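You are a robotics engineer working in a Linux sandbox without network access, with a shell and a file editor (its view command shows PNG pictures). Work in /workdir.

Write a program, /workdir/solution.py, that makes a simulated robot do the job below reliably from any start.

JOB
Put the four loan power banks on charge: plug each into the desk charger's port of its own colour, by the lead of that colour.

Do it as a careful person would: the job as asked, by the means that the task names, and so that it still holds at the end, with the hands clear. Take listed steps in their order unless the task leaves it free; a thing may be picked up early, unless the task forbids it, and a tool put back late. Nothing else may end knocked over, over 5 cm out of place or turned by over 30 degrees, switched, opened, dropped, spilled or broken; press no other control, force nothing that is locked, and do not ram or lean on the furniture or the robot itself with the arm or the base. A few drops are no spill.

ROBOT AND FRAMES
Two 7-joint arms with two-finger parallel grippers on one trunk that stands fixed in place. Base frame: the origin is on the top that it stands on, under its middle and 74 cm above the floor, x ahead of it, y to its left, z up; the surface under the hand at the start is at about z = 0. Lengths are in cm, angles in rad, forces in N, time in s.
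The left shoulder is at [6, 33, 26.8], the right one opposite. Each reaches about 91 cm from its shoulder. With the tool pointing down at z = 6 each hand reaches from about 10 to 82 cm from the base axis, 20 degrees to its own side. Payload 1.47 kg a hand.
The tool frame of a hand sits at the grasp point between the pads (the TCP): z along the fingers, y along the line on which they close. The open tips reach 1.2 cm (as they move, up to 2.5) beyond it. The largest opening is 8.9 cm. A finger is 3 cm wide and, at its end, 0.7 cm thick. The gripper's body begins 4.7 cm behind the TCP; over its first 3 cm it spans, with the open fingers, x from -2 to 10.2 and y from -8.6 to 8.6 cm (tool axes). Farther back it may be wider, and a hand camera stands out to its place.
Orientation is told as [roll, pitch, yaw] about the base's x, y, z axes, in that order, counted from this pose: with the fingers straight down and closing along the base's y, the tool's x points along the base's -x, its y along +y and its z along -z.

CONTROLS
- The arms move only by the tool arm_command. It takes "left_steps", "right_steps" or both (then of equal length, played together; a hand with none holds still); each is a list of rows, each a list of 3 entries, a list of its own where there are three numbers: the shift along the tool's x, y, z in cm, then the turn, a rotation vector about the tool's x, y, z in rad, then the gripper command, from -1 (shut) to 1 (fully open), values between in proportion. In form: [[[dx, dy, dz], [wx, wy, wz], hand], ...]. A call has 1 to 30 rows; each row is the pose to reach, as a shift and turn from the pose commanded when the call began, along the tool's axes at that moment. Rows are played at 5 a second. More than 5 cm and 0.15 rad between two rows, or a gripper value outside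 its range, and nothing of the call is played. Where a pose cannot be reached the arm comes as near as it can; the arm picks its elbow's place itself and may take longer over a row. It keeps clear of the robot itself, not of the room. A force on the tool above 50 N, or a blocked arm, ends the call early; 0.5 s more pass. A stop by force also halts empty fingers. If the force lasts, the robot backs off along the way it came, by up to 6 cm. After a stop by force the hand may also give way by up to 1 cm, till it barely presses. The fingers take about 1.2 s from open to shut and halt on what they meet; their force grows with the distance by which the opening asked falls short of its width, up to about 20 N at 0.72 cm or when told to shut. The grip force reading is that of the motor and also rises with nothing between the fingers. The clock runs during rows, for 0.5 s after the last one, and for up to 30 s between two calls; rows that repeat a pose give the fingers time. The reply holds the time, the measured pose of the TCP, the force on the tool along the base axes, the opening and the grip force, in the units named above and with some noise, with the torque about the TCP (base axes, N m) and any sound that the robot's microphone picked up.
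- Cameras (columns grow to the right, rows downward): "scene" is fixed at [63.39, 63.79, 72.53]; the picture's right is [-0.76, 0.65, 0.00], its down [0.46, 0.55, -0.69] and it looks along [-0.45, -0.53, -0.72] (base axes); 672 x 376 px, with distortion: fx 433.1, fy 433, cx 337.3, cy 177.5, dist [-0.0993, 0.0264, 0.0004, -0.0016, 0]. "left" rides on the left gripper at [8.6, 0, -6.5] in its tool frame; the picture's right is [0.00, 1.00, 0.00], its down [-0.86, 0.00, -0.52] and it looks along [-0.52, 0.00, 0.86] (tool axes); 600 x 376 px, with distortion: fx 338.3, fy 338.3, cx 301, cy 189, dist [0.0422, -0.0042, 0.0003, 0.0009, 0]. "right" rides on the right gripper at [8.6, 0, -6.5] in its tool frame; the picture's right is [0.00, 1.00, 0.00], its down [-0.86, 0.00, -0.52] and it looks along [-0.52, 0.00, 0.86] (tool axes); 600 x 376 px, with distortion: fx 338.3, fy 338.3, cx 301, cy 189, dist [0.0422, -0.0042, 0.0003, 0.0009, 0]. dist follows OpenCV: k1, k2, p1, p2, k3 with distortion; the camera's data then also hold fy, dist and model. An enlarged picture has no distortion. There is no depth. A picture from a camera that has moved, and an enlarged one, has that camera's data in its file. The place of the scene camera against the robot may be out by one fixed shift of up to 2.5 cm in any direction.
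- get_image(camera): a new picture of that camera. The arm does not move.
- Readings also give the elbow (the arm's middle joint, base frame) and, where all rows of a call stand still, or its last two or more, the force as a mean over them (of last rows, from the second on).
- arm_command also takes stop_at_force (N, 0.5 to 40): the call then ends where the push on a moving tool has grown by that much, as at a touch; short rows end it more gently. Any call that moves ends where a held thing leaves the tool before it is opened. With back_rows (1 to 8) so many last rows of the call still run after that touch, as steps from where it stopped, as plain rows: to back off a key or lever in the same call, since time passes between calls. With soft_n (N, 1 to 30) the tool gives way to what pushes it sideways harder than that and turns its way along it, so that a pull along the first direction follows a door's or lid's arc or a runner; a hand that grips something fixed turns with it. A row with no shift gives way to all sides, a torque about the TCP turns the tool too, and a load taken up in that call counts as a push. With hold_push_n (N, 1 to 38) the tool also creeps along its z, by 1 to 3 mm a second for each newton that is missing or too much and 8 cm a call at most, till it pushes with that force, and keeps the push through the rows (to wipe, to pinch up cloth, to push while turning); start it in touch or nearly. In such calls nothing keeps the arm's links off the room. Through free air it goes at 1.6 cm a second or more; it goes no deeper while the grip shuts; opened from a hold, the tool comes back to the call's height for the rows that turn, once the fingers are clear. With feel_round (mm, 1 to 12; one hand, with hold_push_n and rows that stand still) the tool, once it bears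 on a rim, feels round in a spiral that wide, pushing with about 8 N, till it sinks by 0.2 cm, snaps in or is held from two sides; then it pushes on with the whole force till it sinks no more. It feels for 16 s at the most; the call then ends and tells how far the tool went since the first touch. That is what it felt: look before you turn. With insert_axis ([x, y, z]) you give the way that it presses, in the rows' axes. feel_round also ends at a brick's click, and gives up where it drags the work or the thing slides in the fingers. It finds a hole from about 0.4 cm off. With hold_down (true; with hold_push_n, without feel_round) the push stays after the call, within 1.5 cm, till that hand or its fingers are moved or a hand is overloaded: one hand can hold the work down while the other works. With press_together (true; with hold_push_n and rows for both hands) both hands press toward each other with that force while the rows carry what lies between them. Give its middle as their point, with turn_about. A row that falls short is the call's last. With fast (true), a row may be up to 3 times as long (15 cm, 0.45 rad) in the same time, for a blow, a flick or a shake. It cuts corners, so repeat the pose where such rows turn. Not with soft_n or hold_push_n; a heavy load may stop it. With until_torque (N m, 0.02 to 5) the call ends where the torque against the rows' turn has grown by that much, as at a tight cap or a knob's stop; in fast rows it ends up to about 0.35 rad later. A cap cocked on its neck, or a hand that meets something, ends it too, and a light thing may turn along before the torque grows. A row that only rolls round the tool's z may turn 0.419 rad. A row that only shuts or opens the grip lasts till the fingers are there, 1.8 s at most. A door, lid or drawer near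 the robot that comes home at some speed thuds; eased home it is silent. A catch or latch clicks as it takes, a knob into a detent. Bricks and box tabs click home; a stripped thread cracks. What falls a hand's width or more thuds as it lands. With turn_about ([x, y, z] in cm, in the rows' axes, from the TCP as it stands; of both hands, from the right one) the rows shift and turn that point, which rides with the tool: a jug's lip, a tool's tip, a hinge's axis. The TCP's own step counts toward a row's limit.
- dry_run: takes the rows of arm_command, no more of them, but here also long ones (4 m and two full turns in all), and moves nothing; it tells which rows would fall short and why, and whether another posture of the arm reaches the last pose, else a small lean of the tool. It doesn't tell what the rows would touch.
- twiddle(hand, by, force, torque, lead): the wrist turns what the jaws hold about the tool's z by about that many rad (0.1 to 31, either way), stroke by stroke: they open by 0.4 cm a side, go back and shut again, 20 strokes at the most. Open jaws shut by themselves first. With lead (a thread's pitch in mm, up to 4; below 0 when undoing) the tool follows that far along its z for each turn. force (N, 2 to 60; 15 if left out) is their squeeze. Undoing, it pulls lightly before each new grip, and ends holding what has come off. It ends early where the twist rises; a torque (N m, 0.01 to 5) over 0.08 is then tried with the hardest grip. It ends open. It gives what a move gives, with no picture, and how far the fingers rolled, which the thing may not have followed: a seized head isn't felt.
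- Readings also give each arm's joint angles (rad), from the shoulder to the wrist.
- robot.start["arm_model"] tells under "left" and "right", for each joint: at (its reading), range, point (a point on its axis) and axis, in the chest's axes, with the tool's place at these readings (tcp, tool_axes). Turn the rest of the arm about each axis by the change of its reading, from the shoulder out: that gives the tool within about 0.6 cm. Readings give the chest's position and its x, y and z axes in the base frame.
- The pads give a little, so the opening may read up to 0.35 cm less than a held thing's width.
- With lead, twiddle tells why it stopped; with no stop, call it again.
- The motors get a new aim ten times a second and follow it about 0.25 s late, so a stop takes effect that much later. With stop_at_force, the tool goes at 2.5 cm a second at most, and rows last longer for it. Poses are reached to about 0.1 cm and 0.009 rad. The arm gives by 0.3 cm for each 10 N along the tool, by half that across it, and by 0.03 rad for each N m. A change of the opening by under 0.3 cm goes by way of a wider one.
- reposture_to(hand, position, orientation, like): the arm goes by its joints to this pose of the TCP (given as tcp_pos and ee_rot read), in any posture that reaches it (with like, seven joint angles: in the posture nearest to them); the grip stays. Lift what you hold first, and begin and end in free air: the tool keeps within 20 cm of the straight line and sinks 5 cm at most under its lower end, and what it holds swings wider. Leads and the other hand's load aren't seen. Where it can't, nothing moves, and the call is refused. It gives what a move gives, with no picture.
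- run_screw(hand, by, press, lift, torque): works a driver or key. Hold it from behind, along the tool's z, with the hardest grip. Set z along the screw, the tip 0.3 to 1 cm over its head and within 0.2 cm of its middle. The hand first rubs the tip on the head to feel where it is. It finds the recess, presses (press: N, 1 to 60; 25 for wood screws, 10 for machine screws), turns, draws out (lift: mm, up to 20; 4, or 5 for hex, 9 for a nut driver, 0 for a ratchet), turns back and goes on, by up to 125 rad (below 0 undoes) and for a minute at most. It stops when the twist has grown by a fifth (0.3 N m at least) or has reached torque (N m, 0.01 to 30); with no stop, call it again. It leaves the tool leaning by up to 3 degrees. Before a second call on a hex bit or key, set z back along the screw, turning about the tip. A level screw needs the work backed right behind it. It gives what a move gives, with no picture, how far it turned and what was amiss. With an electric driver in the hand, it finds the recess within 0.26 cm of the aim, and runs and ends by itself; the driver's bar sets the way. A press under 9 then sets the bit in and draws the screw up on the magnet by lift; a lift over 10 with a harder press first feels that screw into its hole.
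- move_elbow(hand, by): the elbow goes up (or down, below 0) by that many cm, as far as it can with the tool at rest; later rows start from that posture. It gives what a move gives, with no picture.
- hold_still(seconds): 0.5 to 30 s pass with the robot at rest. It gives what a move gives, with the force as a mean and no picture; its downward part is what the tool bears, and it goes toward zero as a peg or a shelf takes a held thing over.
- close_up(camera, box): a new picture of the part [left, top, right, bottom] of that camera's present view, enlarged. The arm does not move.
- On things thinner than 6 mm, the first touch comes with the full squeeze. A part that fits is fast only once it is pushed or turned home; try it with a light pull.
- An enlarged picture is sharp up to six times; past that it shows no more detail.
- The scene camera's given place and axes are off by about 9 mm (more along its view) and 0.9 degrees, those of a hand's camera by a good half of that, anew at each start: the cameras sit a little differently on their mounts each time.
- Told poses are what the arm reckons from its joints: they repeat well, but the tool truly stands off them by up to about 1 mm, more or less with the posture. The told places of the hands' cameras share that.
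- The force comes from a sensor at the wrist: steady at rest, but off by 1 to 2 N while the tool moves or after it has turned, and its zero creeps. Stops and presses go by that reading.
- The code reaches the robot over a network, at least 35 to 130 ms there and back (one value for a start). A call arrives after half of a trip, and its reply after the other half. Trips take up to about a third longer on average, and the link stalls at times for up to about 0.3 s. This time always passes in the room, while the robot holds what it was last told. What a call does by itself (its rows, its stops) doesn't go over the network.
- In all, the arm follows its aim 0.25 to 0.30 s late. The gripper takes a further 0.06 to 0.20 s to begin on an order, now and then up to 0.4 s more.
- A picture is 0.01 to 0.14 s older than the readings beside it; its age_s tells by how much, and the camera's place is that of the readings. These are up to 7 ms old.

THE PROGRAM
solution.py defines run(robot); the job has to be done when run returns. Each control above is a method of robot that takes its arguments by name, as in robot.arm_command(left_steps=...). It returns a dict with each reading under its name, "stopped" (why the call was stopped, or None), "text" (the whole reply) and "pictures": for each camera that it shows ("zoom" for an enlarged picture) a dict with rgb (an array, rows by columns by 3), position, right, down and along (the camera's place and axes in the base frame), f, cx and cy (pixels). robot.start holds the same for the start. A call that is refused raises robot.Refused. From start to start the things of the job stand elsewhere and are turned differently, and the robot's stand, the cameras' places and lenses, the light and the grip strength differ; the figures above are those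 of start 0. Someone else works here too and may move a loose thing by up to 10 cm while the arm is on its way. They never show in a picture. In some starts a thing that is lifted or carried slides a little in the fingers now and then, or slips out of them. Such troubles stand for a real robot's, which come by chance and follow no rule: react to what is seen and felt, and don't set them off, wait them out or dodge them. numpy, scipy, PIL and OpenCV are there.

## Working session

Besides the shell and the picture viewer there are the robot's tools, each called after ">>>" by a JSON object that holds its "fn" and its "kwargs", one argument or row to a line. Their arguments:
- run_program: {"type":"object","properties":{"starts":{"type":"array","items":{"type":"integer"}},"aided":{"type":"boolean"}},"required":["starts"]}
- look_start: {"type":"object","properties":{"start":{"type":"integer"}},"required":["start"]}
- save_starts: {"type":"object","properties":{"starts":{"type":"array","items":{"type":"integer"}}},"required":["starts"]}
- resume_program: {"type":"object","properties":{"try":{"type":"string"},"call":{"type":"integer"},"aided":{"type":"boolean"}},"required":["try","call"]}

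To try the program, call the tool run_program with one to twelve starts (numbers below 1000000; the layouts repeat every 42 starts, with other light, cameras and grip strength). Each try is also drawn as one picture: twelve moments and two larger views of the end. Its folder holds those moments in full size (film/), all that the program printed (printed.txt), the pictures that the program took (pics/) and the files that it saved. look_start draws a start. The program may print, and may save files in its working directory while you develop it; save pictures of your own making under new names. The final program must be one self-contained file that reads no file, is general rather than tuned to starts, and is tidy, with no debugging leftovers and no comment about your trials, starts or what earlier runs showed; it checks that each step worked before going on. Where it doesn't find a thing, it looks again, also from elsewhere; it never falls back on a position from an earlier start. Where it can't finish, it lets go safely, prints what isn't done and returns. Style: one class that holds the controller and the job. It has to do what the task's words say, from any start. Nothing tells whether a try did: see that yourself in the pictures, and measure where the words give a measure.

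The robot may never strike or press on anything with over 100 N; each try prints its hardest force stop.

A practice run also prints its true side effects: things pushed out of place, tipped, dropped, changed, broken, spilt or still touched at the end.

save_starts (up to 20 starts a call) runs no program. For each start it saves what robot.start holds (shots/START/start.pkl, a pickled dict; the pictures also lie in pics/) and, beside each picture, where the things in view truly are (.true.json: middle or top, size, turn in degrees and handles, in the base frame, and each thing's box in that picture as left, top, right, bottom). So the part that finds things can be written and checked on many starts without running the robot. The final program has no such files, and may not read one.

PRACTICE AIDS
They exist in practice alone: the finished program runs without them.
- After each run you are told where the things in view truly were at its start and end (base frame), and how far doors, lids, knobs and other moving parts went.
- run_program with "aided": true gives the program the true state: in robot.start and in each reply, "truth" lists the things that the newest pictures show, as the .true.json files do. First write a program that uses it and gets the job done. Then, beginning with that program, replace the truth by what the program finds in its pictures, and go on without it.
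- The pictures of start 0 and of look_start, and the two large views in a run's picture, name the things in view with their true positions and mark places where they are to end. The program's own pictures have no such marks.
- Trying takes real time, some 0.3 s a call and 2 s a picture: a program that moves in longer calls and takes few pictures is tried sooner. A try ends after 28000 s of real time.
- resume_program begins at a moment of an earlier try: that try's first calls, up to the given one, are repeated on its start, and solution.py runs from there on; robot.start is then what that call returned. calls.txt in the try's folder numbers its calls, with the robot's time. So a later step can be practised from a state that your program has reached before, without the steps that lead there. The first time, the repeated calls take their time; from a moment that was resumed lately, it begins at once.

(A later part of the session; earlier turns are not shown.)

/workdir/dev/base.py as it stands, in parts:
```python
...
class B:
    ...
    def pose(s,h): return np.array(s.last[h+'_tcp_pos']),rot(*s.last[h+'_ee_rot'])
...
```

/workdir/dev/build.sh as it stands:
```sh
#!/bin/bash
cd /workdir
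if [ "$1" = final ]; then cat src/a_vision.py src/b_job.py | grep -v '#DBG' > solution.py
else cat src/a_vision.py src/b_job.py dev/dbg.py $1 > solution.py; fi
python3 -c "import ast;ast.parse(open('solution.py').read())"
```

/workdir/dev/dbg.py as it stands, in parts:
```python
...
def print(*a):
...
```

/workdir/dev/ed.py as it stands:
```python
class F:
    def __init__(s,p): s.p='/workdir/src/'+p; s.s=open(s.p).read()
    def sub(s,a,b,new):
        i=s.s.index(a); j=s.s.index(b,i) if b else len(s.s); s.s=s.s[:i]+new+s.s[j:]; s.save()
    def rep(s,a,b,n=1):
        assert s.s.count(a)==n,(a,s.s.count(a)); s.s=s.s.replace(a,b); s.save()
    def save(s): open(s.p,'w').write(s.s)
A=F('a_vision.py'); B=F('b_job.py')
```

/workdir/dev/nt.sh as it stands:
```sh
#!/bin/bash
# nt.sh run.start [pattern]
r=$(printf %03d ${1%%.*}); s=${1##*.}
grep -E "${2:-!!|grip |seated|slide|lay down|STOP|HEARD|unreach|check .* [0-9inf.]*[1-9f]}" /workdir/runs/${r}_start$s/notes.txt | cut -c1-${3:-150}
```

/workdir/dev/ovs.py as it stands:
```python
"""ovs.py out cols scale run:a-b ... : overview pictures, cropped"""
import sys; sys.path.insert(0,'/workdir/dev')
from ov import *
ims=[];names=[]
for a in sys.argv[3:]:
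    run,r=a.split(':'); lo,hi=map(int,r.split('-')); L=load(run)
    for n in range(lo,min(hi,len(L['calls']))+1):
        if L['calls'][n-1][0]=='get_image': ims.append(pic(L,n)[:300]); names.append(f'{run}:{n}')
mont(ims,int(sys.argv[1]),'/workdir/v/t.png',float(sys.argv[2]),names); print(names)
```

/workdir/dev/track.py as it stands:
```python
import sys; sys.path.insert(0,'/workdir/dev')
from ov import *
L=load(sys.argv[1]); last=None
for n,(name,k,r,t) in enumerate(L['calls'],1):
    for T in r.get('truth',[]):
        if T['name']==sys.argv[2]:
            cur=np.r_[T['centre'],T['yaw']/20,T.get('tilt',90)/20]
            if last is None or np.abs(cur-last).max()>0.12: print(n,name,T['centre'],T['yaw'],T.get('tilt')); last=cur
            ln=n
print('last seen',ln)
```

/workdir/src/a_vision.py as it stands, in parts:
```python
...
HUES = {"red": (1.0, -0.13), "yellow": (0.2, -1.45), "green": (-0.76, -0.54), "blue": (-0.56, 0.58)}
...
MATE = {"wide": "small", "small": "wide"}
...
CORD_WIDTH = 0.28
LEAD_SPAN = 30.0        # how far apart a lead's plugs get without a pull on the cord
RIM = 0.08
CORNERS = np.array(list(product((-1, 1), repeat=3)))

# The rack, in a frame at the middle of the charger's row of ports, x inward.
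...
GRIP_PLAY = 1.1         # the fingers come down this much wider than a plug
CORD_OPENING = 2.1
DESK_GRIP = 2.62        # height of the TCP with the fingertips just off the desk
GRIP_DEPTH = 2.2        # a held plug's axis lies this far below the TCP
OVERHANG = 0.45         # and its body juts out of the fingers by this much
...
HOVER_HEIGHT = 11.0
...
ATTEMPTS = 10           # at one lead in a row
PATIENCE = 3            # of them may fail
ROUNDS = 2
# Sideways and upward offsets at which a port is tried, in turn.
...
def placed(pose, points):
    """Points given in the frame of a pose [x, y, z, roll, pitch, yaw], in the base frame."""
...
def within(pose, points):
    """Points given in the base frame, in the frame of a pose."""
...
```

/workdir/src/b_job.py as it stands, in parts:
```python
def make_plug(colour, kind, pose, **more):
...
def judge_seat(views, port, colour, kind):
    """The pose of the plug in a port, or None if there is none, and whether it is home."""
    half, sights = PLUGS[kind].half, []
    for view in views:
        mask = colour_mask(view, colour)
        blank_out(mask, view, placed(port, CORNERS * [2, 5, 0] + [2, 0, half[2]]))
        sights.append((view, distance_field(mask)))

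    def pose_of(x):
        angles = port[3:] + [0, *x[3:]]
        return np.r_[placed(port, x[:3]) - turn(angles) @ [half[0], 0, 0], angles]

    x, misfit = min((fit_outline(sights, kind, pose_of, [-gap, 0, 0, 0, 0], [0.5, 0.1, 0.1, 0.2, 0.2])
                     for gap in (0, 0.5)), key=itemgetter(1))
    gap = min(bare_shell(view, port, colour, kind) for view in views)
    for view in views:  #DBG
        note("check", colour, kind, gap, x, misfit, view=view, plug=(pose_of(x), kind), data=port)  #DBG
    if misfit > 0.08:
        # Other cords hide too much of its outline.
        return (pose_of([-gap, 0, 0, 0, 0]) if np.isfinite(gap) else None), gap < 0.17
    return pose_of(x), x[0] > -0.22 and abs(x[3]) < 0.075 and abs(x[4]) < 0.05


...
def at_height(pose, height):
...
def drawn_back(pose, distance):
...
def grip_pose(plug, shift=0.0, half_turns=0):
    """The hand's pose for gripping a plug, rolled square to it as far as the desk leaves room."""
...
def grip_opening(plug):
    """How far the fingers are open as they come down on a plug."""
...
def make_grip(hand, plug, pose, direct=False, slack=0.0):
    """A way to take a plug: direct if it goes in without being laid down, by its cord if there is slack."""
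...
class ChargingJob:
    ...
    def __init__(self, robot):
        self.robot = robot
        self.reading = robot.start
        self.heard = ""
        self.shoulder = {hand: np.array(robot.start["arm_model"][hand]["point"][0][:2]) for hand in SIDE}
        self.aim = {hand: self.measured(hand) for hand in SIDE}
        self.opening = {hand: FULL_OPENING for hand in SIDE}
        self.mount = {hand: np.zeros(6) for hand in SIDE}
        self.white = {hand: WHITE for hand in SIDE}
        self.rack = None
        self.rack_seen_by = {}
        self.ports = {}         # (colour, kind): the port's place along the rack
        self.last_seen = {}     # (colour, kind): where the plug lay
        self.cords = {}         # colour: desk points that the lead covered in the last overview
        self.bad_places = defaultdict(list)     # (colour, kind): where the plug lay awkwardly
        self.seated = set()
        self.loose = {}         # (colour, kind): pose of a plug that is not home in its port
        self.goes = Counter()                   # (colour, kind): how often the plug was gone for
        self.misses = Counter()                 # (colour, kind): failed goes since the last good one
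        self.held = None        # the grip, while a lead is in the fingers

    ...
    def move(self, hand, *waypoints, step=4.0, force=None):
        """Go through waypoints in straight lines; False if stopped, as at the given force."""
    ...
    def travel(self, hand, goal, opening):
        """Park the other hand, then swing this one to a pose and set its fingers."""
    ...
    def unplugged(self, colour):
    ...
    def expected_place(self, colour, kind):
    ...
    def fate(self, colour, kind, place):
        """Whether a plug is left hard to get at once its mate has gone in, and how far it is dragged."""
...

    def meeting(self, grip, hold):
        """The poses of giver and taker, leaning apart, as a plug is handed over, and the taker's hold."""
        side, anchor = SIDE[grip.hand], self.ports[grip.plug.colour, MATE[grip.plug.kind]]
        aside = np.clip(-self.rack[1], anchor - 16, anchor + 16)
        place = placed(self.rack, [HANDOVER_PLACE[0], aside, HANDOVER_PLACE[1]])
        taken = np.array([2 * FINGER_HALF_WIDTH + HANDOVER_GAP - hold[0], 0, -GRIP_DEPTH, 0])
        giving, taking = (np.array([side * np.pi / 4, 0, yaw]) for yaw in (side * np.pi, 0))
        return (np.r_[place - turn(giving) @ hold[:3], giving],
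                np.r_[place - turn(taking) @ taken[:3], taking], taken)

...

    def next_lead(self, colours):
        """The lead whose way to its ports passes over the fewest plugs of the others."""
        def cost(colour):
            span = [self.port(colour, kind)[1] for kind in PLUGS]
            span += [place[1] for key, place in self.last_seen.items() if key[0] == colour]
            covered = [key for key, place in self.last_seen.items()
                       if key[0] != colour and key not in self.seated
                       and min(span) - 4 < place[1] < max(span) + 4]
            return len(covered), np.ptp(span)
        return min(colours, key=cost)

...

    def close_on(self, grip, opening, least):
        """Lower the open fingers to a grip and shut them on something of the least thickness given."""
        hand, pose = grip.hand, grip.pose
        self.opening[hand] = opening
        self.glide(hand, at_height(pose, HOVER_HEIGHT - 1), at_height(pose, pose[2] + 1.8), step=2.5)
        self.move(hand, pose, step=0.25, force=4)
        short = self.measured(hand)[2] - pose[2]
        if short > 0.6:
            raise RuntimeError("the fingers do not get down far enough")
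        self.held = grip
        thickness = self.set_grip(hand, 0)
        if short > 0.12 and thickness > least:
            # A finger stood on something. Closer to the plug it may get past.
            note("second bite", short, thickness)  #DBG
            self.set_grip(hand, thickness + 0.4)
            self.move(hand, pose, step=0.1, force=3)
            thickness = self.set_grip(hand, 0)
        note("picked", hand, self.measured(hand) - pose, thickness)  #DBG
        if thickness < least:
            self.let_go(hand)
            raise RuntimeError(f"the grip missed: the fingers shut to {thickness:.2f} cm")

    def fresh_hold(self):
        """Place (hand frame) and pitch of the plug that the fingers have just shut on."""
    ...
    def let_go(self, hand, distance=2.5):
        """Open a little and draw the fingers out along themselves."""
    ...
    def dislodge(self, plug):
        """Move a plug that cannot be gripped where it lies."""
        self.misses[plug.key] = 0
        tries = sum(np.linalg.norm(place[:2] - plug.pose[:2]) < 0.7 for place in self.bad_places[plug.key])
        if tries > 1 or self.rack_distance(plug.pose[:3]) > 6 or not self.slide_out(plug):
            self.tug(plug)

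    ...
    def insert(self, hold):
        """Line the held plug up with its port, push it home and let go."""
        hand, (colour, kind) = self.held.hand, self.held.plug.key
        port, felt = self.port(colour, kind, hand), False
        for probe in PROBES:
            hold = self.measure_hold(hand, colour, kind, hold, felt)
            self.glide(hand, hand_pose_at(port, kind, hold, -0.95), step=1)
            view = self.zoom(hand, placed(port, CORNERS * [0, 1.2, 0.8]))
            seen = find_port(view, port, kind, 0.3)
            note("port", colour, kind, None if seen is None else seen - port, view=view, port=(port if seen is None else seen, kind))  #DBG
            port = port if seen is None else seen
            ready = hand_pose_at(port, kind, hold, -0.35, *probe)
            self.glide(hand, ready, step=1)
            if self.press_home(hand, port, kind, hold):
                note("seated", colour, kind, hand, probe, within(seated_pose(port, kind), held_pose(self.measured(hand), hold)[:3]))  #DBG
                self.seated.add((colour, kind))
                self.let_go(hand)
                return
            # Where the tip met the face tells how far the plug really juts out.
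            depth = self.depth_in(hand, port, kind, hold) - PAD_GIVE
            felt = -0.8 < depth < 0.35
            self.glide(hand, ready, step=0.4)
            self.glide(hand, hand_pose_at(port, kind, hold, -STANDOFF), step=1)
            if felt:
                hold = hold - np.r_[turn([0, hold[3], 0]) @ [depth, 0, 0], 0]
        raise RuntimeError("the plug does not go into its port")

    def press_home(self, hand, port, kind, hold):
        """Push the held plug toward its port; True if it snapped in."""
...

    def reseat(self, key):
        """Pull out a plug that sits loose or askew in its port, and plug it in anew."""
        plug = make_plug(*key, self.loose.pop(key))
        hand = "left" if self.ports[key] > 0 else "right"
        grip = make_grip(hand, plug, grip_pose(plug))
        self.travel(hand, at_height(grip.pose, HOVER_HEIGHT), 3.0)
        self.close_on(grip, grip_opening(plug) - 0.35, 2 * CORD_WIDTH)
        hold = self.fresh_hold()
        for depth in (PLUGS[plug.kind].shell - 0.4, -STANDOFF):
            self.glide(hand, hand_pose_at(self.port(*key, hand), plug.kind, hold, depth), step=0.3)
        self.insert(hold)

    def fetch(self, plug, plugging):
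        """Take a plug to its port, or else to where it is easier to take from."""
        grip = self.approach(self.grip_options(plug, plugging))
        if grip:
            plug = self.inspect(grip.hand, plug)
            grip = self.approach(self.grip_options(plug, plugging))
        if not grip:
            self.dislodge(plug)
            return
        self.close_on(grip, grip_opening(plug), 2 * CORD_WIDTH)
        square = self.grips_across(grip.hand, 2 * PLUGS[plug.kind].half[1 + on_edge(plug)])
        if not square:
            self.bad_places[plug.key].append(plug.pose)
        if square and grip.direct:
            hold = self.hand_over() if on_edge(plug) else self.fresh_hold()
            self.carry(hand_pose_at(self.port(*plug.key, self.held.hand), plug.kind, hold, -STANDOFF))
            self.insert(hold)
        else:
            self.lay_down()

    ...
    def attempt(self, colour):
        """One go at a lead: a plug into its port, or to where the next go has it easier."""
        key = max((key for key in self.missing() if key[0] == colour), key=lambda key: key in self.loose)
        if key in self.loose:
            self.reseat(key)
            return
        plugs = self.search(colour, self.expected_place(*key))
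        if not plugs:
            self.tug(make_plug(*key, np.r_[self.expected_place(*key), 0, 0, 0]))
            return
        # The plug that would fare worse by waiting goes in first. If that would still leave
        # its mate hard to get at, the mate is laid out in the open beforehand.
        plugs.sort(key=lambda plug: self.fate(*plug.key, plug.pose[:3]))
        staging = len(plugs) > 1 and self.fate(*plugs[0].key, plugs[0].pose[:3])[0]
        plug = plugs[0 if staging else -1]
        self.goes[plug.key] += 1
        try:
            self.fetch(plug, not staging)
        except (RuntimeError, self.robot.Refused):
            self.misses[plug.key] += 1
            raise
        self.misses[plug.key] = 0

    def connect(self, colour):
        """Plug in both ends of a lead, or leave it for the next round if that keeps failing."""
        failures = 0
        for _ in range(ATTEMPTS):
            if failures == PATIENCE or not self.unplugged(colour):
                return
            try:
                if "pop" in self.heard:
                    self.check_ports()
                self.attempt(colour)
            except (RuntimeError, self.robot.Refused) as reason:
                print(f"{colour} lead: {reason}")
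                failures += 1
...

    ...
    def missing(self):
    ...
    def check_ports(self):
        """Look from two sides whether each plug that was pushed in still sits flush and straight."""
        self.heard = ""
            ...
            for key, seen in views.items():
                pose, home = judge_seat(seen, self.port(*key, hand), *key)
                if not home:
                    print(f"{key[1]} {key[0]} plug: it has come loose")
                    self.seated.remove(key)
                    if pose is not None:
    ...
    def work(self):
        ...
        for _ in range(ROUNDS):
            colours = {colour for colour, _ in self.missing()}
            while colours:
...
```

View /workdir/v/t.png

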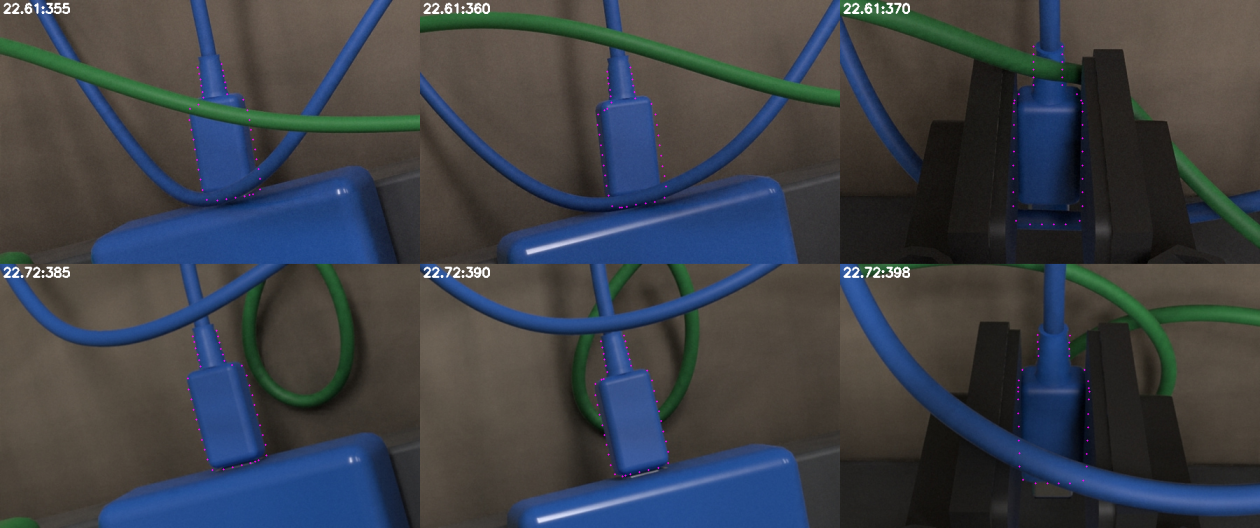

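```bash
cd /workdir && cat dev/x3.py && PYTHONPATH=dev python3 - <<'E'
from ed import *
B.sub('''    def reseat(self, key):''','''    def fetch(self''','''    def reseat(self, key):
        """Square a plug that sits loose or askew in its port between the fingers, and push it home."""
        plug = make_plug(*key, self.loose.pop(key))
        hand = "left" if self.ports[key] > 0 else "right"
        port = self.port(*key, hand)
        plug.pose = np.r_[placed(port, within(port, plug.pose[:3]) * [1, 0, 0]), port[3:]]
        grip = make_grip(hand, plug, grip_pose(plug))
        self.travel(hand, at_height(grip.pose, HOVER_HEIGHT), 3.0)
        self.close_on(grip, grip_opening(plug) - 0.2, 2 * CORD_WIDTH)
        self.press_home(hand, port, plug.kind, self.fresh_hold())
        self.seated.add(key)
        self.let_go(hand)

''')
B.rep('''                self.seated.add((colour, kind))
                self.let_go(hand)
''','''                self.seated.add((colour, kind))
                self.goes[colour, kind] = 0
                self.let_go(hand)
''')
B.rep('''        """Move a plug that cannot be gripped where it lies."""
        self.misses[plug.key] = 0
''','''        """Free a plug that cannot be gripped as it lies."""
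        self.misses[plug.key] = 0
        for colour in self.waiting():
            if (np.linalg.norm(plug.cords[colour] - plug.pose[:3], axis=1) < 1.5).sum() > 5:
                self.connect(colour)    # which takes its cord off this plug
                return
''')
B.rep('''    def next_lead(self, colours):
        """The lead whose''','''    def waiting(self):
        """The unfinished leads that have not had their turn in this round."""
        return [colour for colour in HUES if self.unplugged(colour) and colour not in self.served]

    def next_lead(self):
        """The lead whose''')
B.rep("return min(colours, key=cost)","return min(self.waiting(), key=cost)")
B.sub('''            colours = {colour for colour, _ in self.missing()}''','''            self.check_ports()
            if not self.missing():''','''            self.served.clear()
            while self.waiting():
                self.connect(self.next_lead())
''')
B.rep('''        failures = 0
        for _ in range(ATTEMPTS):''','''        self.served.add(colour)
        failures = 0
        for _ in range(ATTEMPTS):''')
B.rep('''        self.seated = set()
''','''        self.seated = set()
        self.served = set()     # colours that have had their turn in this round
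''')
B.sub('''        # The plug that would fare worse by waiting''','''        staging =''','''        # The plug that need not pass its mate goes in first, else the one that would fare worse by
        # waiting. If that would leave the mate hard to get at, it is laid out in the open beforehand.
        plugs.sort(key=lambda plug: (not self.passes_mate(plug), self.fate(*plug.key, plug.pose[:3])))
''')
B.rep('''    def meeting(self, grip, hold):''','''    def passes_mate(self, plug):
        """Whether the way to its port takes a plug past its mate, which twists the cord."""
        way = self.port(*plug.key)[1] - plug.pose[1]
        ahead = np.sign(way) * (self.expected_place(plug.colour, MATE[plug.kind])[1] - plug.pose[1])
        return 4 < ahead < abs(way)

    def meeting(self, grip, hold):''')
B.rep('''    def close_on(self, grip, opening, least):''','''    def feel_down(self, hand, pose, step, force):
        """Lower the fingers to a pose; if they meet something they stay just off it."""
        if not self.move(hand, pose, step=step, force=force):
            self.move(hand, drawn_back(self.aim[hand], 0.06))

    def close_on(self, grip, opening, least):''')
B.rep("self.move(hand, pose, step=0.25, force=4)","self.feel_down(hand, pose, step=0.25, force=4)")
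B.rep("self.move(hand, pose, step=0.1, force=3)","self.feel_down(hand, pose, step=0.1, force=3)")
B.rep("if short > 0.12 and thickness","if short > 0.16 and thickness")
A.rep("ROUNDS = 2","ROUNDS = 3")
E
grep -n "def press_home" -A14 src/b_job.py
```

```text
def tweak(job):
    """stand plugs on edge, then run normally; at the end knock plugs askew"""
    global on_edge
    survey=job.survey
    def stand(colour,kind):
        global on_edge
        plug=[p for p in job.search(colour,job.expected_place(colour,kind)) if p.kind==kind][0]
        real=on_edge; gp=globals()['grip_pose']
        def gp2(p,*a):
            global on_edge
            t=on_edge; on_edge=real
            try: return gp(p,*a)
            finally: on_edge=t
        globals()['grip_pose']=gp2; on_edge=lambda p:True
        grip=job.approach(sorted(direct_grips(plug),key=lambda g: job.strain(g.hand,g.pose)+job.radius(g.hand,g.pose)/100))
        job.close_on(grip,grip_opening(plug)+0.4,0.5)
        h=PLUGS[kind].half; h[1],h[2]=h[2],h[1]
        try: job.hand_over()
        finally: h[1],h[2]=h[2],h[1]; on_edge=real; globals()['grip_pose']=gp
        job.lay_down()
    def work():
        survey()
        for colour,kind in (('red','small'),('yellow','wide')):
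            try: stand(colour,kind)
            except Exception as e: print('stand failed',repr(e)); job.recover()
            job.connect(colour)
        for key,dy in ((('red','small'),-1),(('yellow','wide'),-1)):
            if key not in job.seated: continue
            p=job.port(*key); h=PLUGS[key[1]].half
            g=np.r_[placed(p,[-3.4,-dy*(h[1]+1.4),2.3]),0,0,np.pi/8*0]
            job.travel('left',at_height(g,11),0.0); job.move('left',g,step=1,force=5)
            job.move('left',g+[0,dy*1.3,0,0,0,0],step=0.15,force=14); note('pushed',job.reading['left_force'])
            job.move('left',g,at_height(g,16))
        job.check_ports()
        for c in ('red','yellow'): job.connect(c)
        job.check_ports()
    job.work=work
852:    def press_home(self, hand, port, kind, hold):
853-        """Push the held plug toward its port; True if it snapped in."""
854-        inward = np.r_[turn(port[3:])[:, 0], 0, 0, 0]
855-        self.heard = self.heard.replace("snap", "")
856-        for force in (18, 26):
857-            left = max(0, PLUGS[kind].shell - self.depth_in(hand, port, kind, hold))
858-            self.move(hand, self.aim[hand] + (left + ARM_GIVE * force) * inward, step=0.15, force=force)
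859-            note("press", force, self.depth_in(hand, port, kind, hold), self.heard, self.reading[f"{hand}_force"])  #DBG
860-            depth = self.depth_in(hand, port, kind, hold)
861-            if depth > PLUGS[kind].shell - 0.03 if "snap" in self.heard else depth < 0.25:
862-                break
863-        return "snap" in self.heard
864-
865-    def reseat(self, key):
866-        """Square a plug that sits loose or askew in its port between the fingers, and push it home."""
```

```bash
cd /workdir && PYTHONPATH=dev python3 - <<'E'
from ed import *
B.rep('''        self.travel(hand, at_height(grip.pose, HOVER_HEIGHT), 3.0)
        self.close_on(grip, grip_opening(plug) - 0.2, 2 * CORD_WIDTH)
        self.press_home(hand, port, plug.kind, self.fresh_hold())
        self.seated.add(key)
''','''        self.travel(hand, at_height(grip.pose, HOVER_HEIGHT), PORT_OPENING)
        self.close_on(grip, PORT_OPENING, 2 * CORD_WIDTH)
        self.press_home(hand, port, plug.kind, self.fresh_hold())
        self.seated.add(key)
        self.squared.add(key)
''')
A.rep('''CORD_OPENING = 2.1
''','''CORD_OPENING = 2.1
PORT_OPENING = 2.5      # as far as the plugs in the next ports let the fingers open
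''')
B.rep('''        self.served = set() ''','''        self.squared = set()    # plugs that were set straight in their ports, and may lean within the play
        self.served = set() ''')
B.rep("x[0] > -0.22 and abs(x[3]) < 0.075 and abs(x[4]) < 0.05","x[0] > -0.18")
B.rep('''                pose, home = judge_seat(seen, self.port(*key, hand), *key)
                if not home:
                    print(f"{key[1]} {key[0]} plug: it has come loose")
''','''                port = self.port(*key, hand)
                pose, home = judge_seat(seen, port, *key)
                if not home or key not in self.squared and (np.abs(pose - port)[4:] > SKEW).any():
                    print(f"{key[1]} {key[0]} plug: it does not sit flush in its port")
''')
A.rep('''RIM = 0.08
''','''RIM = 0.08
SKEW = (0.1, 0.055)     # pitch and yaw beyond which a plug sits askew in its port
''')
E
dev/build.sh
```

```text
(no output)
```

>>> {"fn": "run_program", "kwargs": {
  "starts": [61,72,4,24,31,76,78,79,80,82,83,84],
  "aided": true
}}

```text
start 61: the program ran to its end; ended at 671 s after 537 calls; force stops 0; side effects: none; picture: runs/023_start61/film.png
truly, at the start (base frame, cm): blue charging lead middle [32.1, 57.3, 0.2]; wide blue plug middle [43.8, 54.6, 0.5], turned -118.0 degrees; small blue plug middle [40.9, 49.4, 0.4], turned -118.0 degrees; red charging lead middle [34.1, 19.0, 0.2]; wide red plug middle [31.1, 30.8, 0.5], turned 2.0 degrees; small red plug middle [37.1, 30.3, 0.4], turned -2.0 degrees; yellow charging lead middle [33.6, 7.5, 0.3]; wide yellow plug middle [33.1, -4.2, 0.5], turned 166.0 degrees; small yellow plug middle [27.5, -2.9, 0.4], turned 166.0 degrees; green charging lead middle [35.4, -33.0, 0.2]; wide green plug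 middle [47.4, -33.5, 0.5], turned -107.0 degrees; small green plug middle [45.5, -39.1, 0.4], turned -107.0 degrees
truly, at the end (base frame, cm): blue charging lead middle [30.6, 0.1, 1.8]; wide blue plug middle [41.8, 4.9, 4.2], turned -90.0 degrees; small blue plug middle [41.6, -4.5, 4.2], turned -90.0 degrees; red charging lead middle [35.4, 21.5, 2.7]; wide red plug middle [41.8, 11.7, 4.2], turned -90.0 degrees; small red plug middle [41.6, 33.5, 4.2], turned -90.0 degrees; yellow charging lead middle [33.8, 23.5, 1.9]; wide yellow plug middle [41.8, 15.1, 4.2], turned -90.0 degrees; small yellow plug middle [41.6, 24.5, 4.2], turned -90.0 degrees; green charging lead middle [30.7, -2.6, 1.6]; wide green plug middle [41.8, 8.3, 4.2], turned -90.0 degrees; small green plug middle [41.6, -13.5, 4.2], turned -90.0 degrees
seated 8 real 1041 cpu 29

start 72: the program ran to its end; ended at 480 s after 365 calls; force stops 0; side effects: none; picture: runs/023_start72/film.png
truly, at the start (base frame, cm): blue charging lead middle [42.7, 43.3, 0.2]; wide blue plug middle [54.6, 44.5, 0.5], turned -99.0 degrees; small blue plug middle [53.5, 38.6, 0.4], turned -99.0 degrees; red charging lead middle [25.6, 4.3, 0.3]; wide red plug middle [29.5, 15.7, 0.5], turned -33.0 degrees; small red plug middle [34.5, 12.2, 0.4], turned -33.0 degrees; yellow charging lead middle [32.2, -0.9, 0.3]; wide yellow plug middle [29.0, -12.4, 0.5], turned 150.0 degrees; small yellow plug middle [23.8, -9.3, 0.4], turned 150.0 degrees; green charging lead middle [33.7, -50.7, 0.2]; wide green plug middle [41.7, -41.8, 0.5], turned -56.0 degrees; small green plug middle [44.9, -46.8, 0.4], turned -56.0 degrees
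truly, at the end (base frame, cm): blue charging lead middle [30.3, -9.9, 1.8]; wide blue plug middle [41.8, -5.1, 4.2], turned -90.0 degrees; small blue plug middle [41.6, -14.5, 4.2], turned -90.0 degrees; red charging lead middle [34.3, 12.8, 2.5]; wide red plug middle [41.8, 1.7, 4.2], turned -90.0 degrees; small red plug middle [41.6, 23.5, 4.2], turned -90.0 degrees; yellow charging lead middle [32.6, 10.9, 2.3]; wide yellow plug middle [41.8, 5.1, 4.2], turned -90.0 degrees; small yellow plug middle [41.6, 14.5, 4.2], turned -90.0 degrees; green charging lead middle [37.0, -12.0, 2.5]; wide green plug middle [41.8, -1.7, 4.2], turned -90.0 degrees; small green plug middle [41.6, -23.5, 4.2], turned -90.0 degrees
seated 8 real 715 cpu 20

start 4: the program ran to its end; ended at 456 s after 356 calls; force stops 0; side effects: none; picture: runs/023_start4/film.png
truly, at the start (base frame, cm): blue charging lead middle [31.7, 45.3, 0.2]; wide blue plug middle [42.7, 40.4, 0.5], turned -128.0 degrees; small blue plug middle [38.8, 35.8, 0.4], turned -128.0 degrees; red charging lead middle [34.1, -6.4, 0.2]; wide red plug middle [30.2, 1.8, 0.5], turned 37.0 degrees; small red plug middle [35.1, 5.3, 0.4], turned 37.0 degrees; yellow charging lead middle [33.2, -18.5, 0.2]; wide yellow plug middle [32.8, -30.5, 0.5], turned 163.0 degrees; small yellow plug middle [27.1, -28.6, 0.4], turned 163.0 degrees; green charging lead middle [25.7, -36.5, 0.2]; wide green plug middle [38.5, -36.1, 0.5], turned -122.0 degrees; small green plug middle [35.2, -41.2, 0.4], turned -122.0 degrees
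truly, at the end (base frame, cm): blue charging lead middle [35.2, -18.9, 3.5]; wide blue plug middle [41.8, -10.1, 4.2], turned -90.0 degrees; small blue plug middle [41.6, -19.5, 4.2], turned 90.0 degrees; red charging lead middle [35.5, 5.4, 2.0]; wide red plug middle [41.8, -3.3, 4.2], turned -90.0 degrees; small red plug middle [41.6, 18.5, 4.2], turned -90.0 degrees; yellow charging lead middle [32.1, 4.2, 2.2]; wide yellow plug middle [41.8, 0.1, 4.2], turned -90.0 degrees; small yellow plug middle [41.6, 9.5, 4.2], turned -90.0 degrees; green charging lead middle [30.8, -19.5, 1.7]; wide green plug middle [41.8, -6.7, 4.2], turned -90.0 degrees; small green plug middle [41.6, -28.5, 4.2], turned -90.0 degrees
seated 8 real 653 cpu 17

start 24: the program ran to its end; ended at 439 s after 351 calls; force stops 0; side effects: none; picture: runs/023_start24/film.png
truly, at the start (base frame, cm): blue charging lead middle [30.6, 39.0, 0.2]; wide blue plug middle [38.0, 48.3, 0.5], turned -53.0 degrees; small blue plug middle [41.5, 43.4, 0.4], turned -53.0 degrees; red charging lead middle [31.2, 3.8, 0.3]; wide red plug middle [32.9, 15.6, 0.5], turned -26.0 degrees; small red plug middle [38.4, 13.1, 0.4], turned -22.0 degrees; yellow charging lead middle [24.8, 1.7, 0.3]; wide yellow plug middle [29.9, -9.2, 0.5], turned -165.0 degrees; small yellow plug middle [24.0, -10.1, 0.4], turned -169.0 degrees; green charging lead middle [20.5, -49.4, 0.2]; wide green plug middle [28.2, -40.2, 0.5], turned -54.0 degrees; small green plug middle [31.5, -45.2, 0.4], turned -54.0 degrees
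truly, at the end (base frame, cm): blue charging lead middle [30.2, -9.9, 1.8]; wide blue plug middle [41.8, -5.1, 4.2], turned -90.0 degrees; small blue plug middle [41.6, -14.5, 4.2], turned -90.0 degrees; red charging lead middle [35.7, 11.4, 2.6]; wide red plug middle [41.8, 1.7, 4.2], turned -90.0 degrees; small red plug middle [41.6, 23.5, 4.2], turned -90.0 degrees; yellow charging lead middle [33.8, 13.5, 2.1]; wide yellow plug middle [41.8, 5.1, 4.2], turned -90.0 degrees; small yellow plug middle [41.6, 14.5, 4.2], turned -90.0 degrees; green charging lead middle [30.7, -12.5, 1.7]; wide green plug middle [41.8, -1.7, 4.2], turned -90.0 degrees; small green plug middle [41.6, -23.5, 4.2], turned -90.0 degrees
seated 8 real 621 cpu 18

start 31: the program ran to its end; ended at 520 s after 425 calls; force stops 0; side effects: none; picture: runs/023_start31/film.png
truly, at the start (base frame, cm): blue charging lead middle [43.7, 32.3, 0.2]; wide blue plug middle [55.1, 35.7, 0.5], turned -88.0 degrees; small blue plug middle [55.2, 29.7, 0.4], turned -88.0 degrees; red charging lead middle [30.7, -3.5, 0.2]; wide red plug middle [34.0, 8.0, 0.5], turned -31.0 degrees; small red plug middle [39.1, 4.8, 0.4], turned -31.0 degrees; yellow charging lead middle [41.4, -7.3, 4.0]; wide yellow plug middle [38.3, -18.3, 0.5], turned 144.0 degrees; small yellow plug middle [33.6, -14.6, 0.4], turned 144.0 degrees; green charging lead middle [31.1, -53.1, 0.2]; wide green plug middle [41.9, -48.0, 0.5], turned -79.0 degrees; small green plug middle [42.8, -53.9, 0.4], turned -79.0 degrees
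truly, at the end (base frame, cm): blue charging lead middle [30.2, -15.0, 1.7]; wide blue plug middle [41.8, -10.1, 4.2], turned -90.0 degrees; small blue plug middle [41.6, -19.6, 4.2], turned -90.0 degrees; red charging lead middle [35.3, 2.6, 3.3]; wide red plug middle [41.8, -3.3, 4.2], turned -90.0 degrees; small red plug middle [41.6, 18.5, 4.2], turned -90.0 degrees; yellow charging lead middle [33.6, 9.3, 3.1]; wide yellow plug middle [41.8, 0.1, 4.2], turned -90.0 degrees; small yellow plug middle [41.6, 9.5, 4.2], turned -90.0 degrees; green charging lead middle [30.7, -17.5, 1.6]; wide green plug middle [41.8, -6.7, 4.2], turned -90.0 degrees; small green plug middle [41.6, -28.5, 4.2], turned -90.0 degrees
seated 8 real 800 cpu 23

start 76: the program ran to its end; ended at 562 s after 435 calls; force stops 0; side effects: none; picture: runs/023_start76/film.png
truly, at the start (base frame, cm): blue charging lead middle [41.2, 45.2, 0.2]; wide blue plug middle [52.9, 42.5, 0.5], turned -117.0 degrees; small blue plug middle [49.9, 37.2, 0.4], turned -118.0 degrees; red charging lead middle [33.0, 2.3, 0.2]; wide red plug middle [31.8, 9.4, 0.5], turned 27.0 degrees; small red plug middle [37.2, 12.0, 0.4], turned 27.0 degrees; yellow charging lead middle [25.3, -7.1, 0.2]; wide yellow plug middle [31.2, -17.5, 0.5], turned -165.0 degrees; small yellow plug middle [25.3, -18.9, 0.4], turned -165.0 degrees; green charging lead middle [32.9, -41.2, 0.2]; wide green plug middle [44.3, -37.5, 0.5], turned -87.0 degrees; small green plug middle [44.5, -43.5, 0.4], turned -87.0 degrees
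truly, at the end (base frame, cm): blue charging lead middle [30.4, -9.7, 1.7]; wide blue plug middle [41.8, -5.1, 4.2], turned -90.0 degrees; small blue plug middle [41.6, -14.5, 4.2], turned -90.0 degrees; red charging lead middle [36.3, 15.1, 3.1]; wide red plug middle [41.8, 1.7, 4.2], turned -90.0 degrees; small red plug middle [41.6, 23.5, 4.2], turned -90.0 degrees; yellow charging lead middle [32.5, 11.2, 2.1]; wide yellow plug middle [41.8, 5.1, 4.2], turned -90.0 degrees; small yellow plug middle [41.6, 14.5, 4.2], turned -90.0 degrees; green charging lead middle [36.9, -12.2, 2.5]; wide green plug middle [41.8, -1.7, 4.2], turned -90.0 degrees; small green plug middle [41.6, -23.5, 4.2], turned -91.0 degrees
seated 8 real 845 cpu 23

start 78: the program ran to its end; ended at 454 s after 359 calls; force stops 0; side effects: none; picture: runs/023_start78/film.png
truly, at the start (base frame, cm): blue charging lead middle [22.5, 37.0, 0.2]; wide blue plug middle [34.4, 38.2, 0.5], turned -99.0 degrees; small blue plug middle [33.3, 32.3, 0.4], turned -99.0 degrees; red charging lead middle [20.1, 13.9, 0.2]; wide red plug middle [24.3, 25.1, 0.5], turned -35.0 degrees; small red plug middle [29.1, 21.5, 0.4], turned -35.0 degrees; yellow charging lead middle [30.4, -10.4, 0.2]; wide yellow plug middle [32.7, -22.2, 0.5], turned 176.0 degrees; small yellow plug middle [26.7, -21.6, 0.4], turned 176.0 degrees; green charging lead middle [32.0, -51.8, 0.2]; wide green plug middle [40.0, -42.9, 0.5], turned -56.0 degrees; small green plug middle [43.2, -48.0, 0.4], turned -56.0 degrees
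truly, at the end (base frame, cm): blue charging lead middle [30.2, -10.2, 1.8]; wide blue plug middle [41.7, -5.1, 4.2], turned -90.0 degrees; small blue plug middle [41.6, -14.6, 4.2], turned -90.0 degrees; red charging lead middle [34.6, 14.4, 3.0]; wide red plug middle [41.8, 1.7, 4.2], turned -90.0 degrees; small red plug middle [41.6, 23.5, 4.2], turned -90.0 degrees; yellow charging lead middle [32.2, 11.3, 2.1]; wide yellow plug middle [41.7, 5.1, 4.2], turned -90.0 degrees; small yellow plug middle [41.6, 14.5, 4.2], turned -90.0 degrees; green charging lead middle [37.0, -11.9, 2.5]; wide green plug middle [41.8, -1.7, 4.2], turned -90.0 degrees; small green plug middle [41.6, -23.5, 4.2], turned -90.0 degrees
seated 8 real 705 cpu 17

start 79: the program ran to its end; ended at 438 s after 349 calls; force stops 0; side effects: none; picture: runs/023_start79/film.png
truly, at the start (base frame, cm): blue charging lead middle [21.8, 46.5, 0.2]; wide blue plug middle [31.8, 53.1, 0.5], turned -71.0 degrees; small blue plug middle [33.6, 47.4, 0.4], turned -71.0 degrees; red charging lead middle [39.7, 26.8, 2.5]; wide red plug middle [32.9, 35.7, 0.5], turned 39.0 degrees; small red plug middle [37.7, 39.4, 0.4], turned 39.0 degrees; yellow charging lead middle [29.6, 12.3, 0.2]; wide yellow plug middle [33.7, 1.0, 0.5], turned -175.0 degrees; small yellow plug middle [27.7, 0.6, 0.4], turned -175.0 degrees; green charging lead middle [21.9, -22.7, 0.2]; wide green plug middle [32.5, -17.2, 0.5], turned -77.0 degrees; small green plug middle [33.7, -23.1, 0.4], turned -77.0 degrees
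truly, at the end (base frame, cm): blue charging lead middle [30.3, -0.1, 1.8]; wide blue plug middle [41.8, 4.9, 4.2], turned -90.0 degrees; red charging lead middle [31.6, 21.3, 2.8]; wide red plug middle [41.8, 11.7, 4.2], turned -90.0 degrees; small red plug middle [41.6, 33.5, 4.2], turned 90.0 degrees; yellow charging lead middle [32.5, 18.4, 2.3]; wide yellow plug middle [41.8, 15.1, 4.2], turned -90.0 degrees; small yellow plug middle [41.6, 24.5, 4.2], turned -89.0 degrees; green charging lead middle [30.7, -2.4, 1.6]; wide green plug middle [41.8, 8.3, 4.2], turned -90.0 degrees
seated 8 real 651 cpu 16

start 80: the program ran to its end; ended at 484 s after 381 calls; force stops 0; side effects: none; picture: runs/023_start80/film.png
truly, at the start (base frame, cm): blue charging lead middle [29.6, 44.7, 0.2]; wide blue plug middle [40.1, 50.4, 0.5], turned -76.0 degrees; small blue plug middle [41.4, 44.5, 0.4], turned -76.0 degrees; red charging lead middle [20.3, 6.8, 0.2]; wide red plug middle [17.1, 18.3, 0.5], turned 1.0 degrees; small red plug middle [23.1, 18.3, 0.4], turned 1.0 degrees; yellow charging lead middle [26.3, -0.5, 0.4]; wide yellow plug middle [33.9, -9.8, 0.5], turned -156.0 degrees; small yellow plug middle [28.4, -12.1, 0.4], turned -156.0 degrees; green charging lead middle [32.6, -34.6, 0.2]; wide green plug middle [44.3, -32.0, 0.5], turned -92.0 degrees; small green plug middle [43.9, -38.0, 0.4], turned -92.0 degrees
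truly, at the end (base frame, cm): blue charging lead middle [30.3, -5.2, 1.8]; wide blue plug middle [41.8, -0.1, 4.2], turned -90.0 degrees; small blue plug middle [41.6, -9.5, 4.2], turned -90.0 degrees; red charging lead middle [35.7, 16.2, 2.5]; wide red plug middle [41.8, 6.7, 4.2], turned -90.0 degrees; small red plug middle [41.6, 28.5, 4.2], turned -90.0 degrees; yellow charging lead middle [34.2, 18.8, 1.9]; wide yellow plug middle [41.8, 10.1, 4.2], turned -90.0 degrees; small yellow plug middle [41.6, 19.5, 4.2], turned -90.0 degrees; green charging lead middle [37.4, -4.0, 2.5]; wide green plug middle [41.8, 3.3, 4.2], turned -90.0 degrees
seated 8 real 697 cpu 18

start 82: the program ran to its end; ended at 418 s after 360 calls; force stops 0; side effects: none; picture: runs/023_start82/film.png
truly, at the start (base frame, cm): blue charging lead middle [29.8, 37.7, 0.2]; wide blue plug middle [40.3, 43.3, 0.5], turned -76.0 degrees; small blue plug middle [41.6, 37.4, 0.4], turned -76.0 degrees; red charging lead middle [32.1, 0.3, 0.2]; wide red plug middle [25.7, 10.4, 0.5], turned 18.0 degrees; small red plug middle [31.4, 12.1, 0.4], turned 18.0 degrees; yellow charging lead middle [36.3, 0.0, 0.4]; wide yellow plug middle [33.6, -12.8, 0.5], turned 149.0 degrees; small yellow plug middle [28.5, -9.6, 0.4], turned 149.0 degrees; green charging lead middle [32.0, -37.2, 0.2]; wide green plug middle [43.6, -34.4, 0.5], turned -91.0 degrees; small green plug middle [43.3, -40.4, 0.4], turned -91.0 degrees
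truly, at the end (base frame, cm): blue charging lead middle [30.3, -10.0, 1.8]; wide blue plug middle [41.8, -5.1, 4.2], turned -90.0 degrees; small blue plug middle [41.6, -14.5, 4.2], turned -90.0 degrees; red charging lead middle [37.8, 11.5, 2.6]; wide red plug middle [41.8, 1.7, 4.2], turned -90.0 degrees; small red plug middle [41.6, 23.5, 4.2], turned -90.0 degrees; yellow charging lead middle [33.6, 14.6, 2.0]; wide yellow plug middle [41.8, 5.1, 4.2], turned -90.0 degrees; small yellow plug middle [41.6, 14.5, 4.2], turned -90.0 degrees; green charging lead middle [37.6, -10.5, 2.5]; wide green plug middle [41.8, -1.7, 4.2], turned -90.0 degrees; small green plug middle [41.6, -23.5, 4.2], turned -90.0 degrees
seated 8 real 663 cpu 19

start 83: the program ran to its end; ended at 536 s after 415 calls; force stops 0; side effects: none; picture: runs/023_start83/film.png
truly, at the start (base frame, cm): blue charging lead middle [22.7, 30.6, 0.2]; wide blue plug middle [34.6, 29.3, 0.5], turned -111.0 degrees; small blue plug middle [32.3, 23.7, 0.4], turned -111.0 degrees; red charging lead middle [27.0, 3.0, 0.2]; wide red plug middle [30.3, 14.5, 0.5], turned -31.0 degrees; small red plug middle [35.4, 11.3, 0.4], turned -31.0 degrees; yellow charging lead middle [36.6, -20.0, 0.2]; wide yellow plug middle [39.7, -32.5, 0.5], turned 159.0 degrees; small yellow plug middle [34.2, -30.2, 0.4], turned 159.0 degrees; green charging lead middle [26.6, -52.4, 0.2]; wide green plug middle [33.9, -42.9, 0.5], turned -52.0 degrees; small green plug middle [37.5, -47.7, 0.4], turned -52.0 degrees
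truly, at the end (base frame, cm): blue charging lead middle [30.2, -14.4, 1.8]; wide blue plug middle [41.8, -10.1, 4.2], turned -90.0 degrees; small blue plug middle [41.6, -19.5, 4.2], turned -90.0 degrees; red charging lead middle [34.0, 4.5, 2.4]; wide red plug middle [41.8, -3.3, 4.2], turned -90.0 degrees; small red plug middle [41.6, 18.5, 4.2], turned -90.0 degrees; yellow charging lead middle [32.2, 3.0, 2.2]; wide yellow plug middle [41.8, 0.1, 4.2], turned -90.0 degrees; small yellow plug middle [41.6, 9.5, 4.2], turned -90.0 degrees; green charging lead middle [30.7, -17.8, 1.6]; wide green plug middle [41.8, -6.7, 4.2], turned -90.0 degrees; small green plug middle [41.6, -28.5, 4.2], turned -90.0 degrees
seated 8 real 851 cpu 23

start 84: the program ran to its end; ended at 520 s after 408 calls; force stops 0; side effects: none; picture: runs/023_start84/film.png
truly, at the start (base frame, cm): blue charging lead middle [25.2, 37.8, 0.2]; wide blue plug middle [36.9, 40.2, 0.5], turned -93.0 degrees; small blue plug middle [36.5, 34.3, 0.4], turned -93.0 degrees; red charging lead middle [26.4, 4.7, 0.3]; wide red plug middle [23.6, 16.1, 0.5], turned 0.0 degrees; small red plug middle [29.6, 16.2, 0.4], turned 0.0 degrees; yellow charging lead middle [30.4, -1.3, 0.3]; wide yellow plug middle [39.0, -9.3, 0.5], turned -150.0 degrees; small yellow plug middle [34.0, -12.7, 0.4], turned -147.0 degrees; green charging lead middle [24.6, -42.2, 0.2]; wide green plug middle [35.9, -38.3, 0.5], turned -86.0 degrees; small green plug middle [36.2, -44.3, 0.4], turned -86.0 degrees
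truly, at the end (base frame, cm): blue charging lead middle [35.3, -14.3, 3.3]; wide blue plug middle [41.8, -5.1, 4.2], turned -90.0 degrees; small blue plug middle [41.6, -14.5, 4.1], turned 90.0 degrees; red charging lead middle [34.2, 9.8, 2.3]; wide red plug middle [41.8, 1.7, 4.2], turned -90.0 degrees; small red plug middle [41.6, 23.5, 4.2], turned -90.0 degrees; yellow charging lead middle [31.3, 8.7, 2.6]; wide yellow plug middle [41.8, 5.1, 4.2], turned 90.0 degrees; small yellow plug middle [41.6, 14.5, 4.2], turned -90.0 degrees; green charging lead middle [30.7, -12.5, 1.7]; wide green plug middle [41.8, -1.7, 4.2], turned -90.0 degrees; small green plug middle [41.6, -23.5, 4.2], turned -90.0 degrees
seated 8 real 852 cpu 19
```

```bash
cd /workdir && cp -r src src_023 && python3 dev/story.py 23; python3 dev/track.py 23.79 "small blue plug" | tail -2;  python3 dev/track.py 23.79 "small green plug" | tail -2;  python3 dev/track.py 23.80 "small green plug" | tail -2
```

```text
023_start24 439s: rs | rw | ys | yw | 185:gw R x0.8 o1.61 LAY | gw | 239:gs R x0.8 r-0.18 z0.3 o1.29 IN | 265:bw L x0.8 o1.61 LAY | 297:bs L x0.8 r-0.16 z0.3 o1.24 IN | bw
023_start31 520s: rs | 101:rw L x2.0 o1.68 h0.14 LAY | rw | ys | yw | 214:gs R x0.8 o1.27 LAY | gw | gs | 297:bw L x0.8 o1.6 LAY | 316:slide bs | 321:bs L x0.8 r0.28 z0.5 <blue lead: the fingertips did not meet the plug> | 336:slide bs | 371:bs L x0.8 lean0.10 r0.28 z0.5 o1.27 IN | bw
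/023_start4 456s: rs | rw | yw | ys | gw | gs | 245:bw L x0.8 o1.59 LAY | 272:bs L x0.8 o1.25 LAY | bw | bs
023_start61 671s: rs | rw | ys | yw | 183:gs R x0.8 o1.29 LAY | gw | 240:gs R x0.8 r-0.17 z0.3 o1.22 IN | 266:bw L x0.8 o1.6 LAY | 293:bs L x0.8 o1.29 LAY | 320:bw L x2.0 o1.6 LAY | 347:bw L x2.0 o1.6 LAY | 372: <blue lead: the fingers do not get down far enough> | 394: <blue lead: the fingers do not get down far enough> | 423:bw L x-1.4 o1.6 h0.41 LAY | bw | 480:bs L x-1.4 r0.04 z1.1 o1.29 LAY | bs
023_start72 480s: rs | rw | ys | yw | 188:gs R x0.8 o1.29 LAY | gs | gw | 278:bw L x0.8 o1.6 LAY | bs | bw
023_start76 562s: rs | 100:rw R x2.0 o1.6 h0.13 LAY | 127:rw L x-1.4 o1.6 LAY | rw | yw | 209:ys R x0.8 r-0.15 z0.3 o1.27 IN | 234:gs R x0.8 o1.27 LAY | 266:gs R x0.8 r-0.19 z0.3 o1.24 IN | gw | 320:bw L x0.8 o1.6 LAY | 347:bs L x0.8 r-0.21 z0.4 o1.27 LAY | bw | 409:bs L x0.8 r-0.25 z0.5 o1.24 IN
023_start78 454s: rs | 84: <red lead: the right hand did not get through: out of reach> | rw | yw | ys | 190:gs R x0.8 o1.28 LAY | gs | gw | 279:bs L x0.8 lean0.07 r0.27 z0.4 o1.28 IN | 303:bw L x-1.4 o1.59 LAY | bw
023_start79 438s: ys | yw | rw | 167:rs L x0.8 r1.57 z0.7 o0.8 LAY | 208:rs R x2.1 r1.55 z0.6 o0.8 HAND1.28 IN | gw | gs | 298:bs L x0.8 r-0.19 z0.4 o1.28 IN | bw
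023_start80 484s: rs | 98:rw R x0.8 o1.59 LAY | rw | ys | yw | 210:gs R x0.8 o1.29 LAY | gs | gw | 295:bw L x0.8 o1.59 LAY | bs | bw
023_start82 418s: rs | rw | ys | yw | 188:gs R x0.8 o1.25 LAY | 219:gs R x0.8 r-0.20 z0.3 o1.29 IN | gw | 273:bw L x0.8 o1.6 LAY | 305:bs L x0.8 r-0.21 z0.4 o1.25 IN | bw
023_start83 536s: rs | rw | 127:yw R x-1.4 m0.06 o1.6 LAY | ys | yw | 217:gs R x0.8 o1.29 LAY | 245:gs L x0.8 o1.25 LAY | 273:gs L x0.8 r-0.15 z0.4 o1.29 LAY | gs | gw | 361:bs R x0.8 r0.19 z0.2 o1.29 IN | bw
023_start84 520s: rs | rw | ys | 136:slide yw | 145:slide yw | 154:slide yw | yw | gw | gs | 265:bw L x0.8 o1.6 LAY | bw | 319:bs L x-1.4 o1.24 LAY | bs | 375: <small blue plug: it does not sit flush in its port>
298 arm_command [41.6, -4.5, 4.2] -90.0 89
last seen 349
267 arm_command [41.6, -13.5, 4.2] -90.0 91
last seen 349
241 arm_command [41.6, -18.5, 4.2] -90.0 90
last seen 381
```

```bash
cd /workdir && dev/nt.sh 23.84 'check blue small|press|picked|second|!!' | uniq | tail -9; python3 dev/track.py 23.84 "small blue plug" | tail -6; python3 dev/ovs.py 5 0.45 23.61:245-520 23.4:222-310 23.76:296-390; python3 dev/cl.py 23.78 80-86
```

```text
[344 452s] picked right [0.023 0.006 0.04  0.    0.001 0.003] 1.28
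[350 463s] press 18 0.753 snap [-0.8, 0.1, -1.1]
[375 484s] check blue small 0.0 [ 0.019  0.1   -0.022 -0.12  -0.05 ] 0.041
[375 484s] !! small blue plug: it does not sit flush in its port
[380 493s] picked right [-0.026  0.031  0.01   0.003 -0.003  0.004] 1.28
[381 496s] press 18 0.924  [-0.4, 0.6, 0.0]
[382 498s] press 26 0.987  [-0.6, 0.0, 0.0]
[407 517s] check blue small 0.0 [ 0.035 -0.022 -0.031 -0.063 -0.001] 0.044
[408 520s] !! all four power banks are on charge
350 arm_command [41.6, -14.5, 4.2] 90.0 90
351 arm_command [41.4, -14.4, 4.0] 86.0 97
380 arm_command [41.4, -14.5, 4.1] 90.0 96
381 arm_command [41.6, -14.5, 4.1] 90.0 96
384 arm_command [41.6, -14.5, 4.1] 90.0 93
last seen 408
['23.61:246', '23.61:273', '23.61:300', '23.61:327', '23.61:354', '23.61:376', '23.61:398', '23.61:430', '23.61:461', '23.61:487', '23.4:225', '23.4:252', '23.4:279', '23.4:307', '23.76:300', '23.76:327', '23.76:354', '23.76:386']
80 dry_run {} 0.2s
81 dry_run {} 0.2s
82 right 4 [-1.525 -7.48   5.002] {} 84.5 [30.36, 20.75, 10.97] [0.003, -0.002, 0.794] [0.1, -0.2, 0.0] [0.03, -0.01, -0.03] 4.03   1.0s
83 close_up {'camera': 'right', 'box': [323, 40, 573, 196]} 1.2s
84 right 5 [ 1.932 14.907  0.003] {} 86.0 [19.51, 29.04, 11.1] [0.005, 0.0, 1.004] [0.5, -0.1, 0.4] [0.03, 0.06, -0.03] 4.03   1.2s
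85 right 3 [-0.     0.024 -4.9  ] {} 87.3 [19.51, 28.98, 16.02] [-0.003, -0.007, 1.005] [0.4, -0.1, 0.1] [0.02, 0.04, -0.04] 4.03   0.7s
86 reposture_to {'hand': 'right', 'position': [30.0, -44.0, 32.0], 'orientation': [0.0, 0.0, -0.7000000000000002], 'like': [-0.4297622790966885, -0.3, -0.0, 2.2, -0.0, 1.2, -2.8]} 1.6s
```

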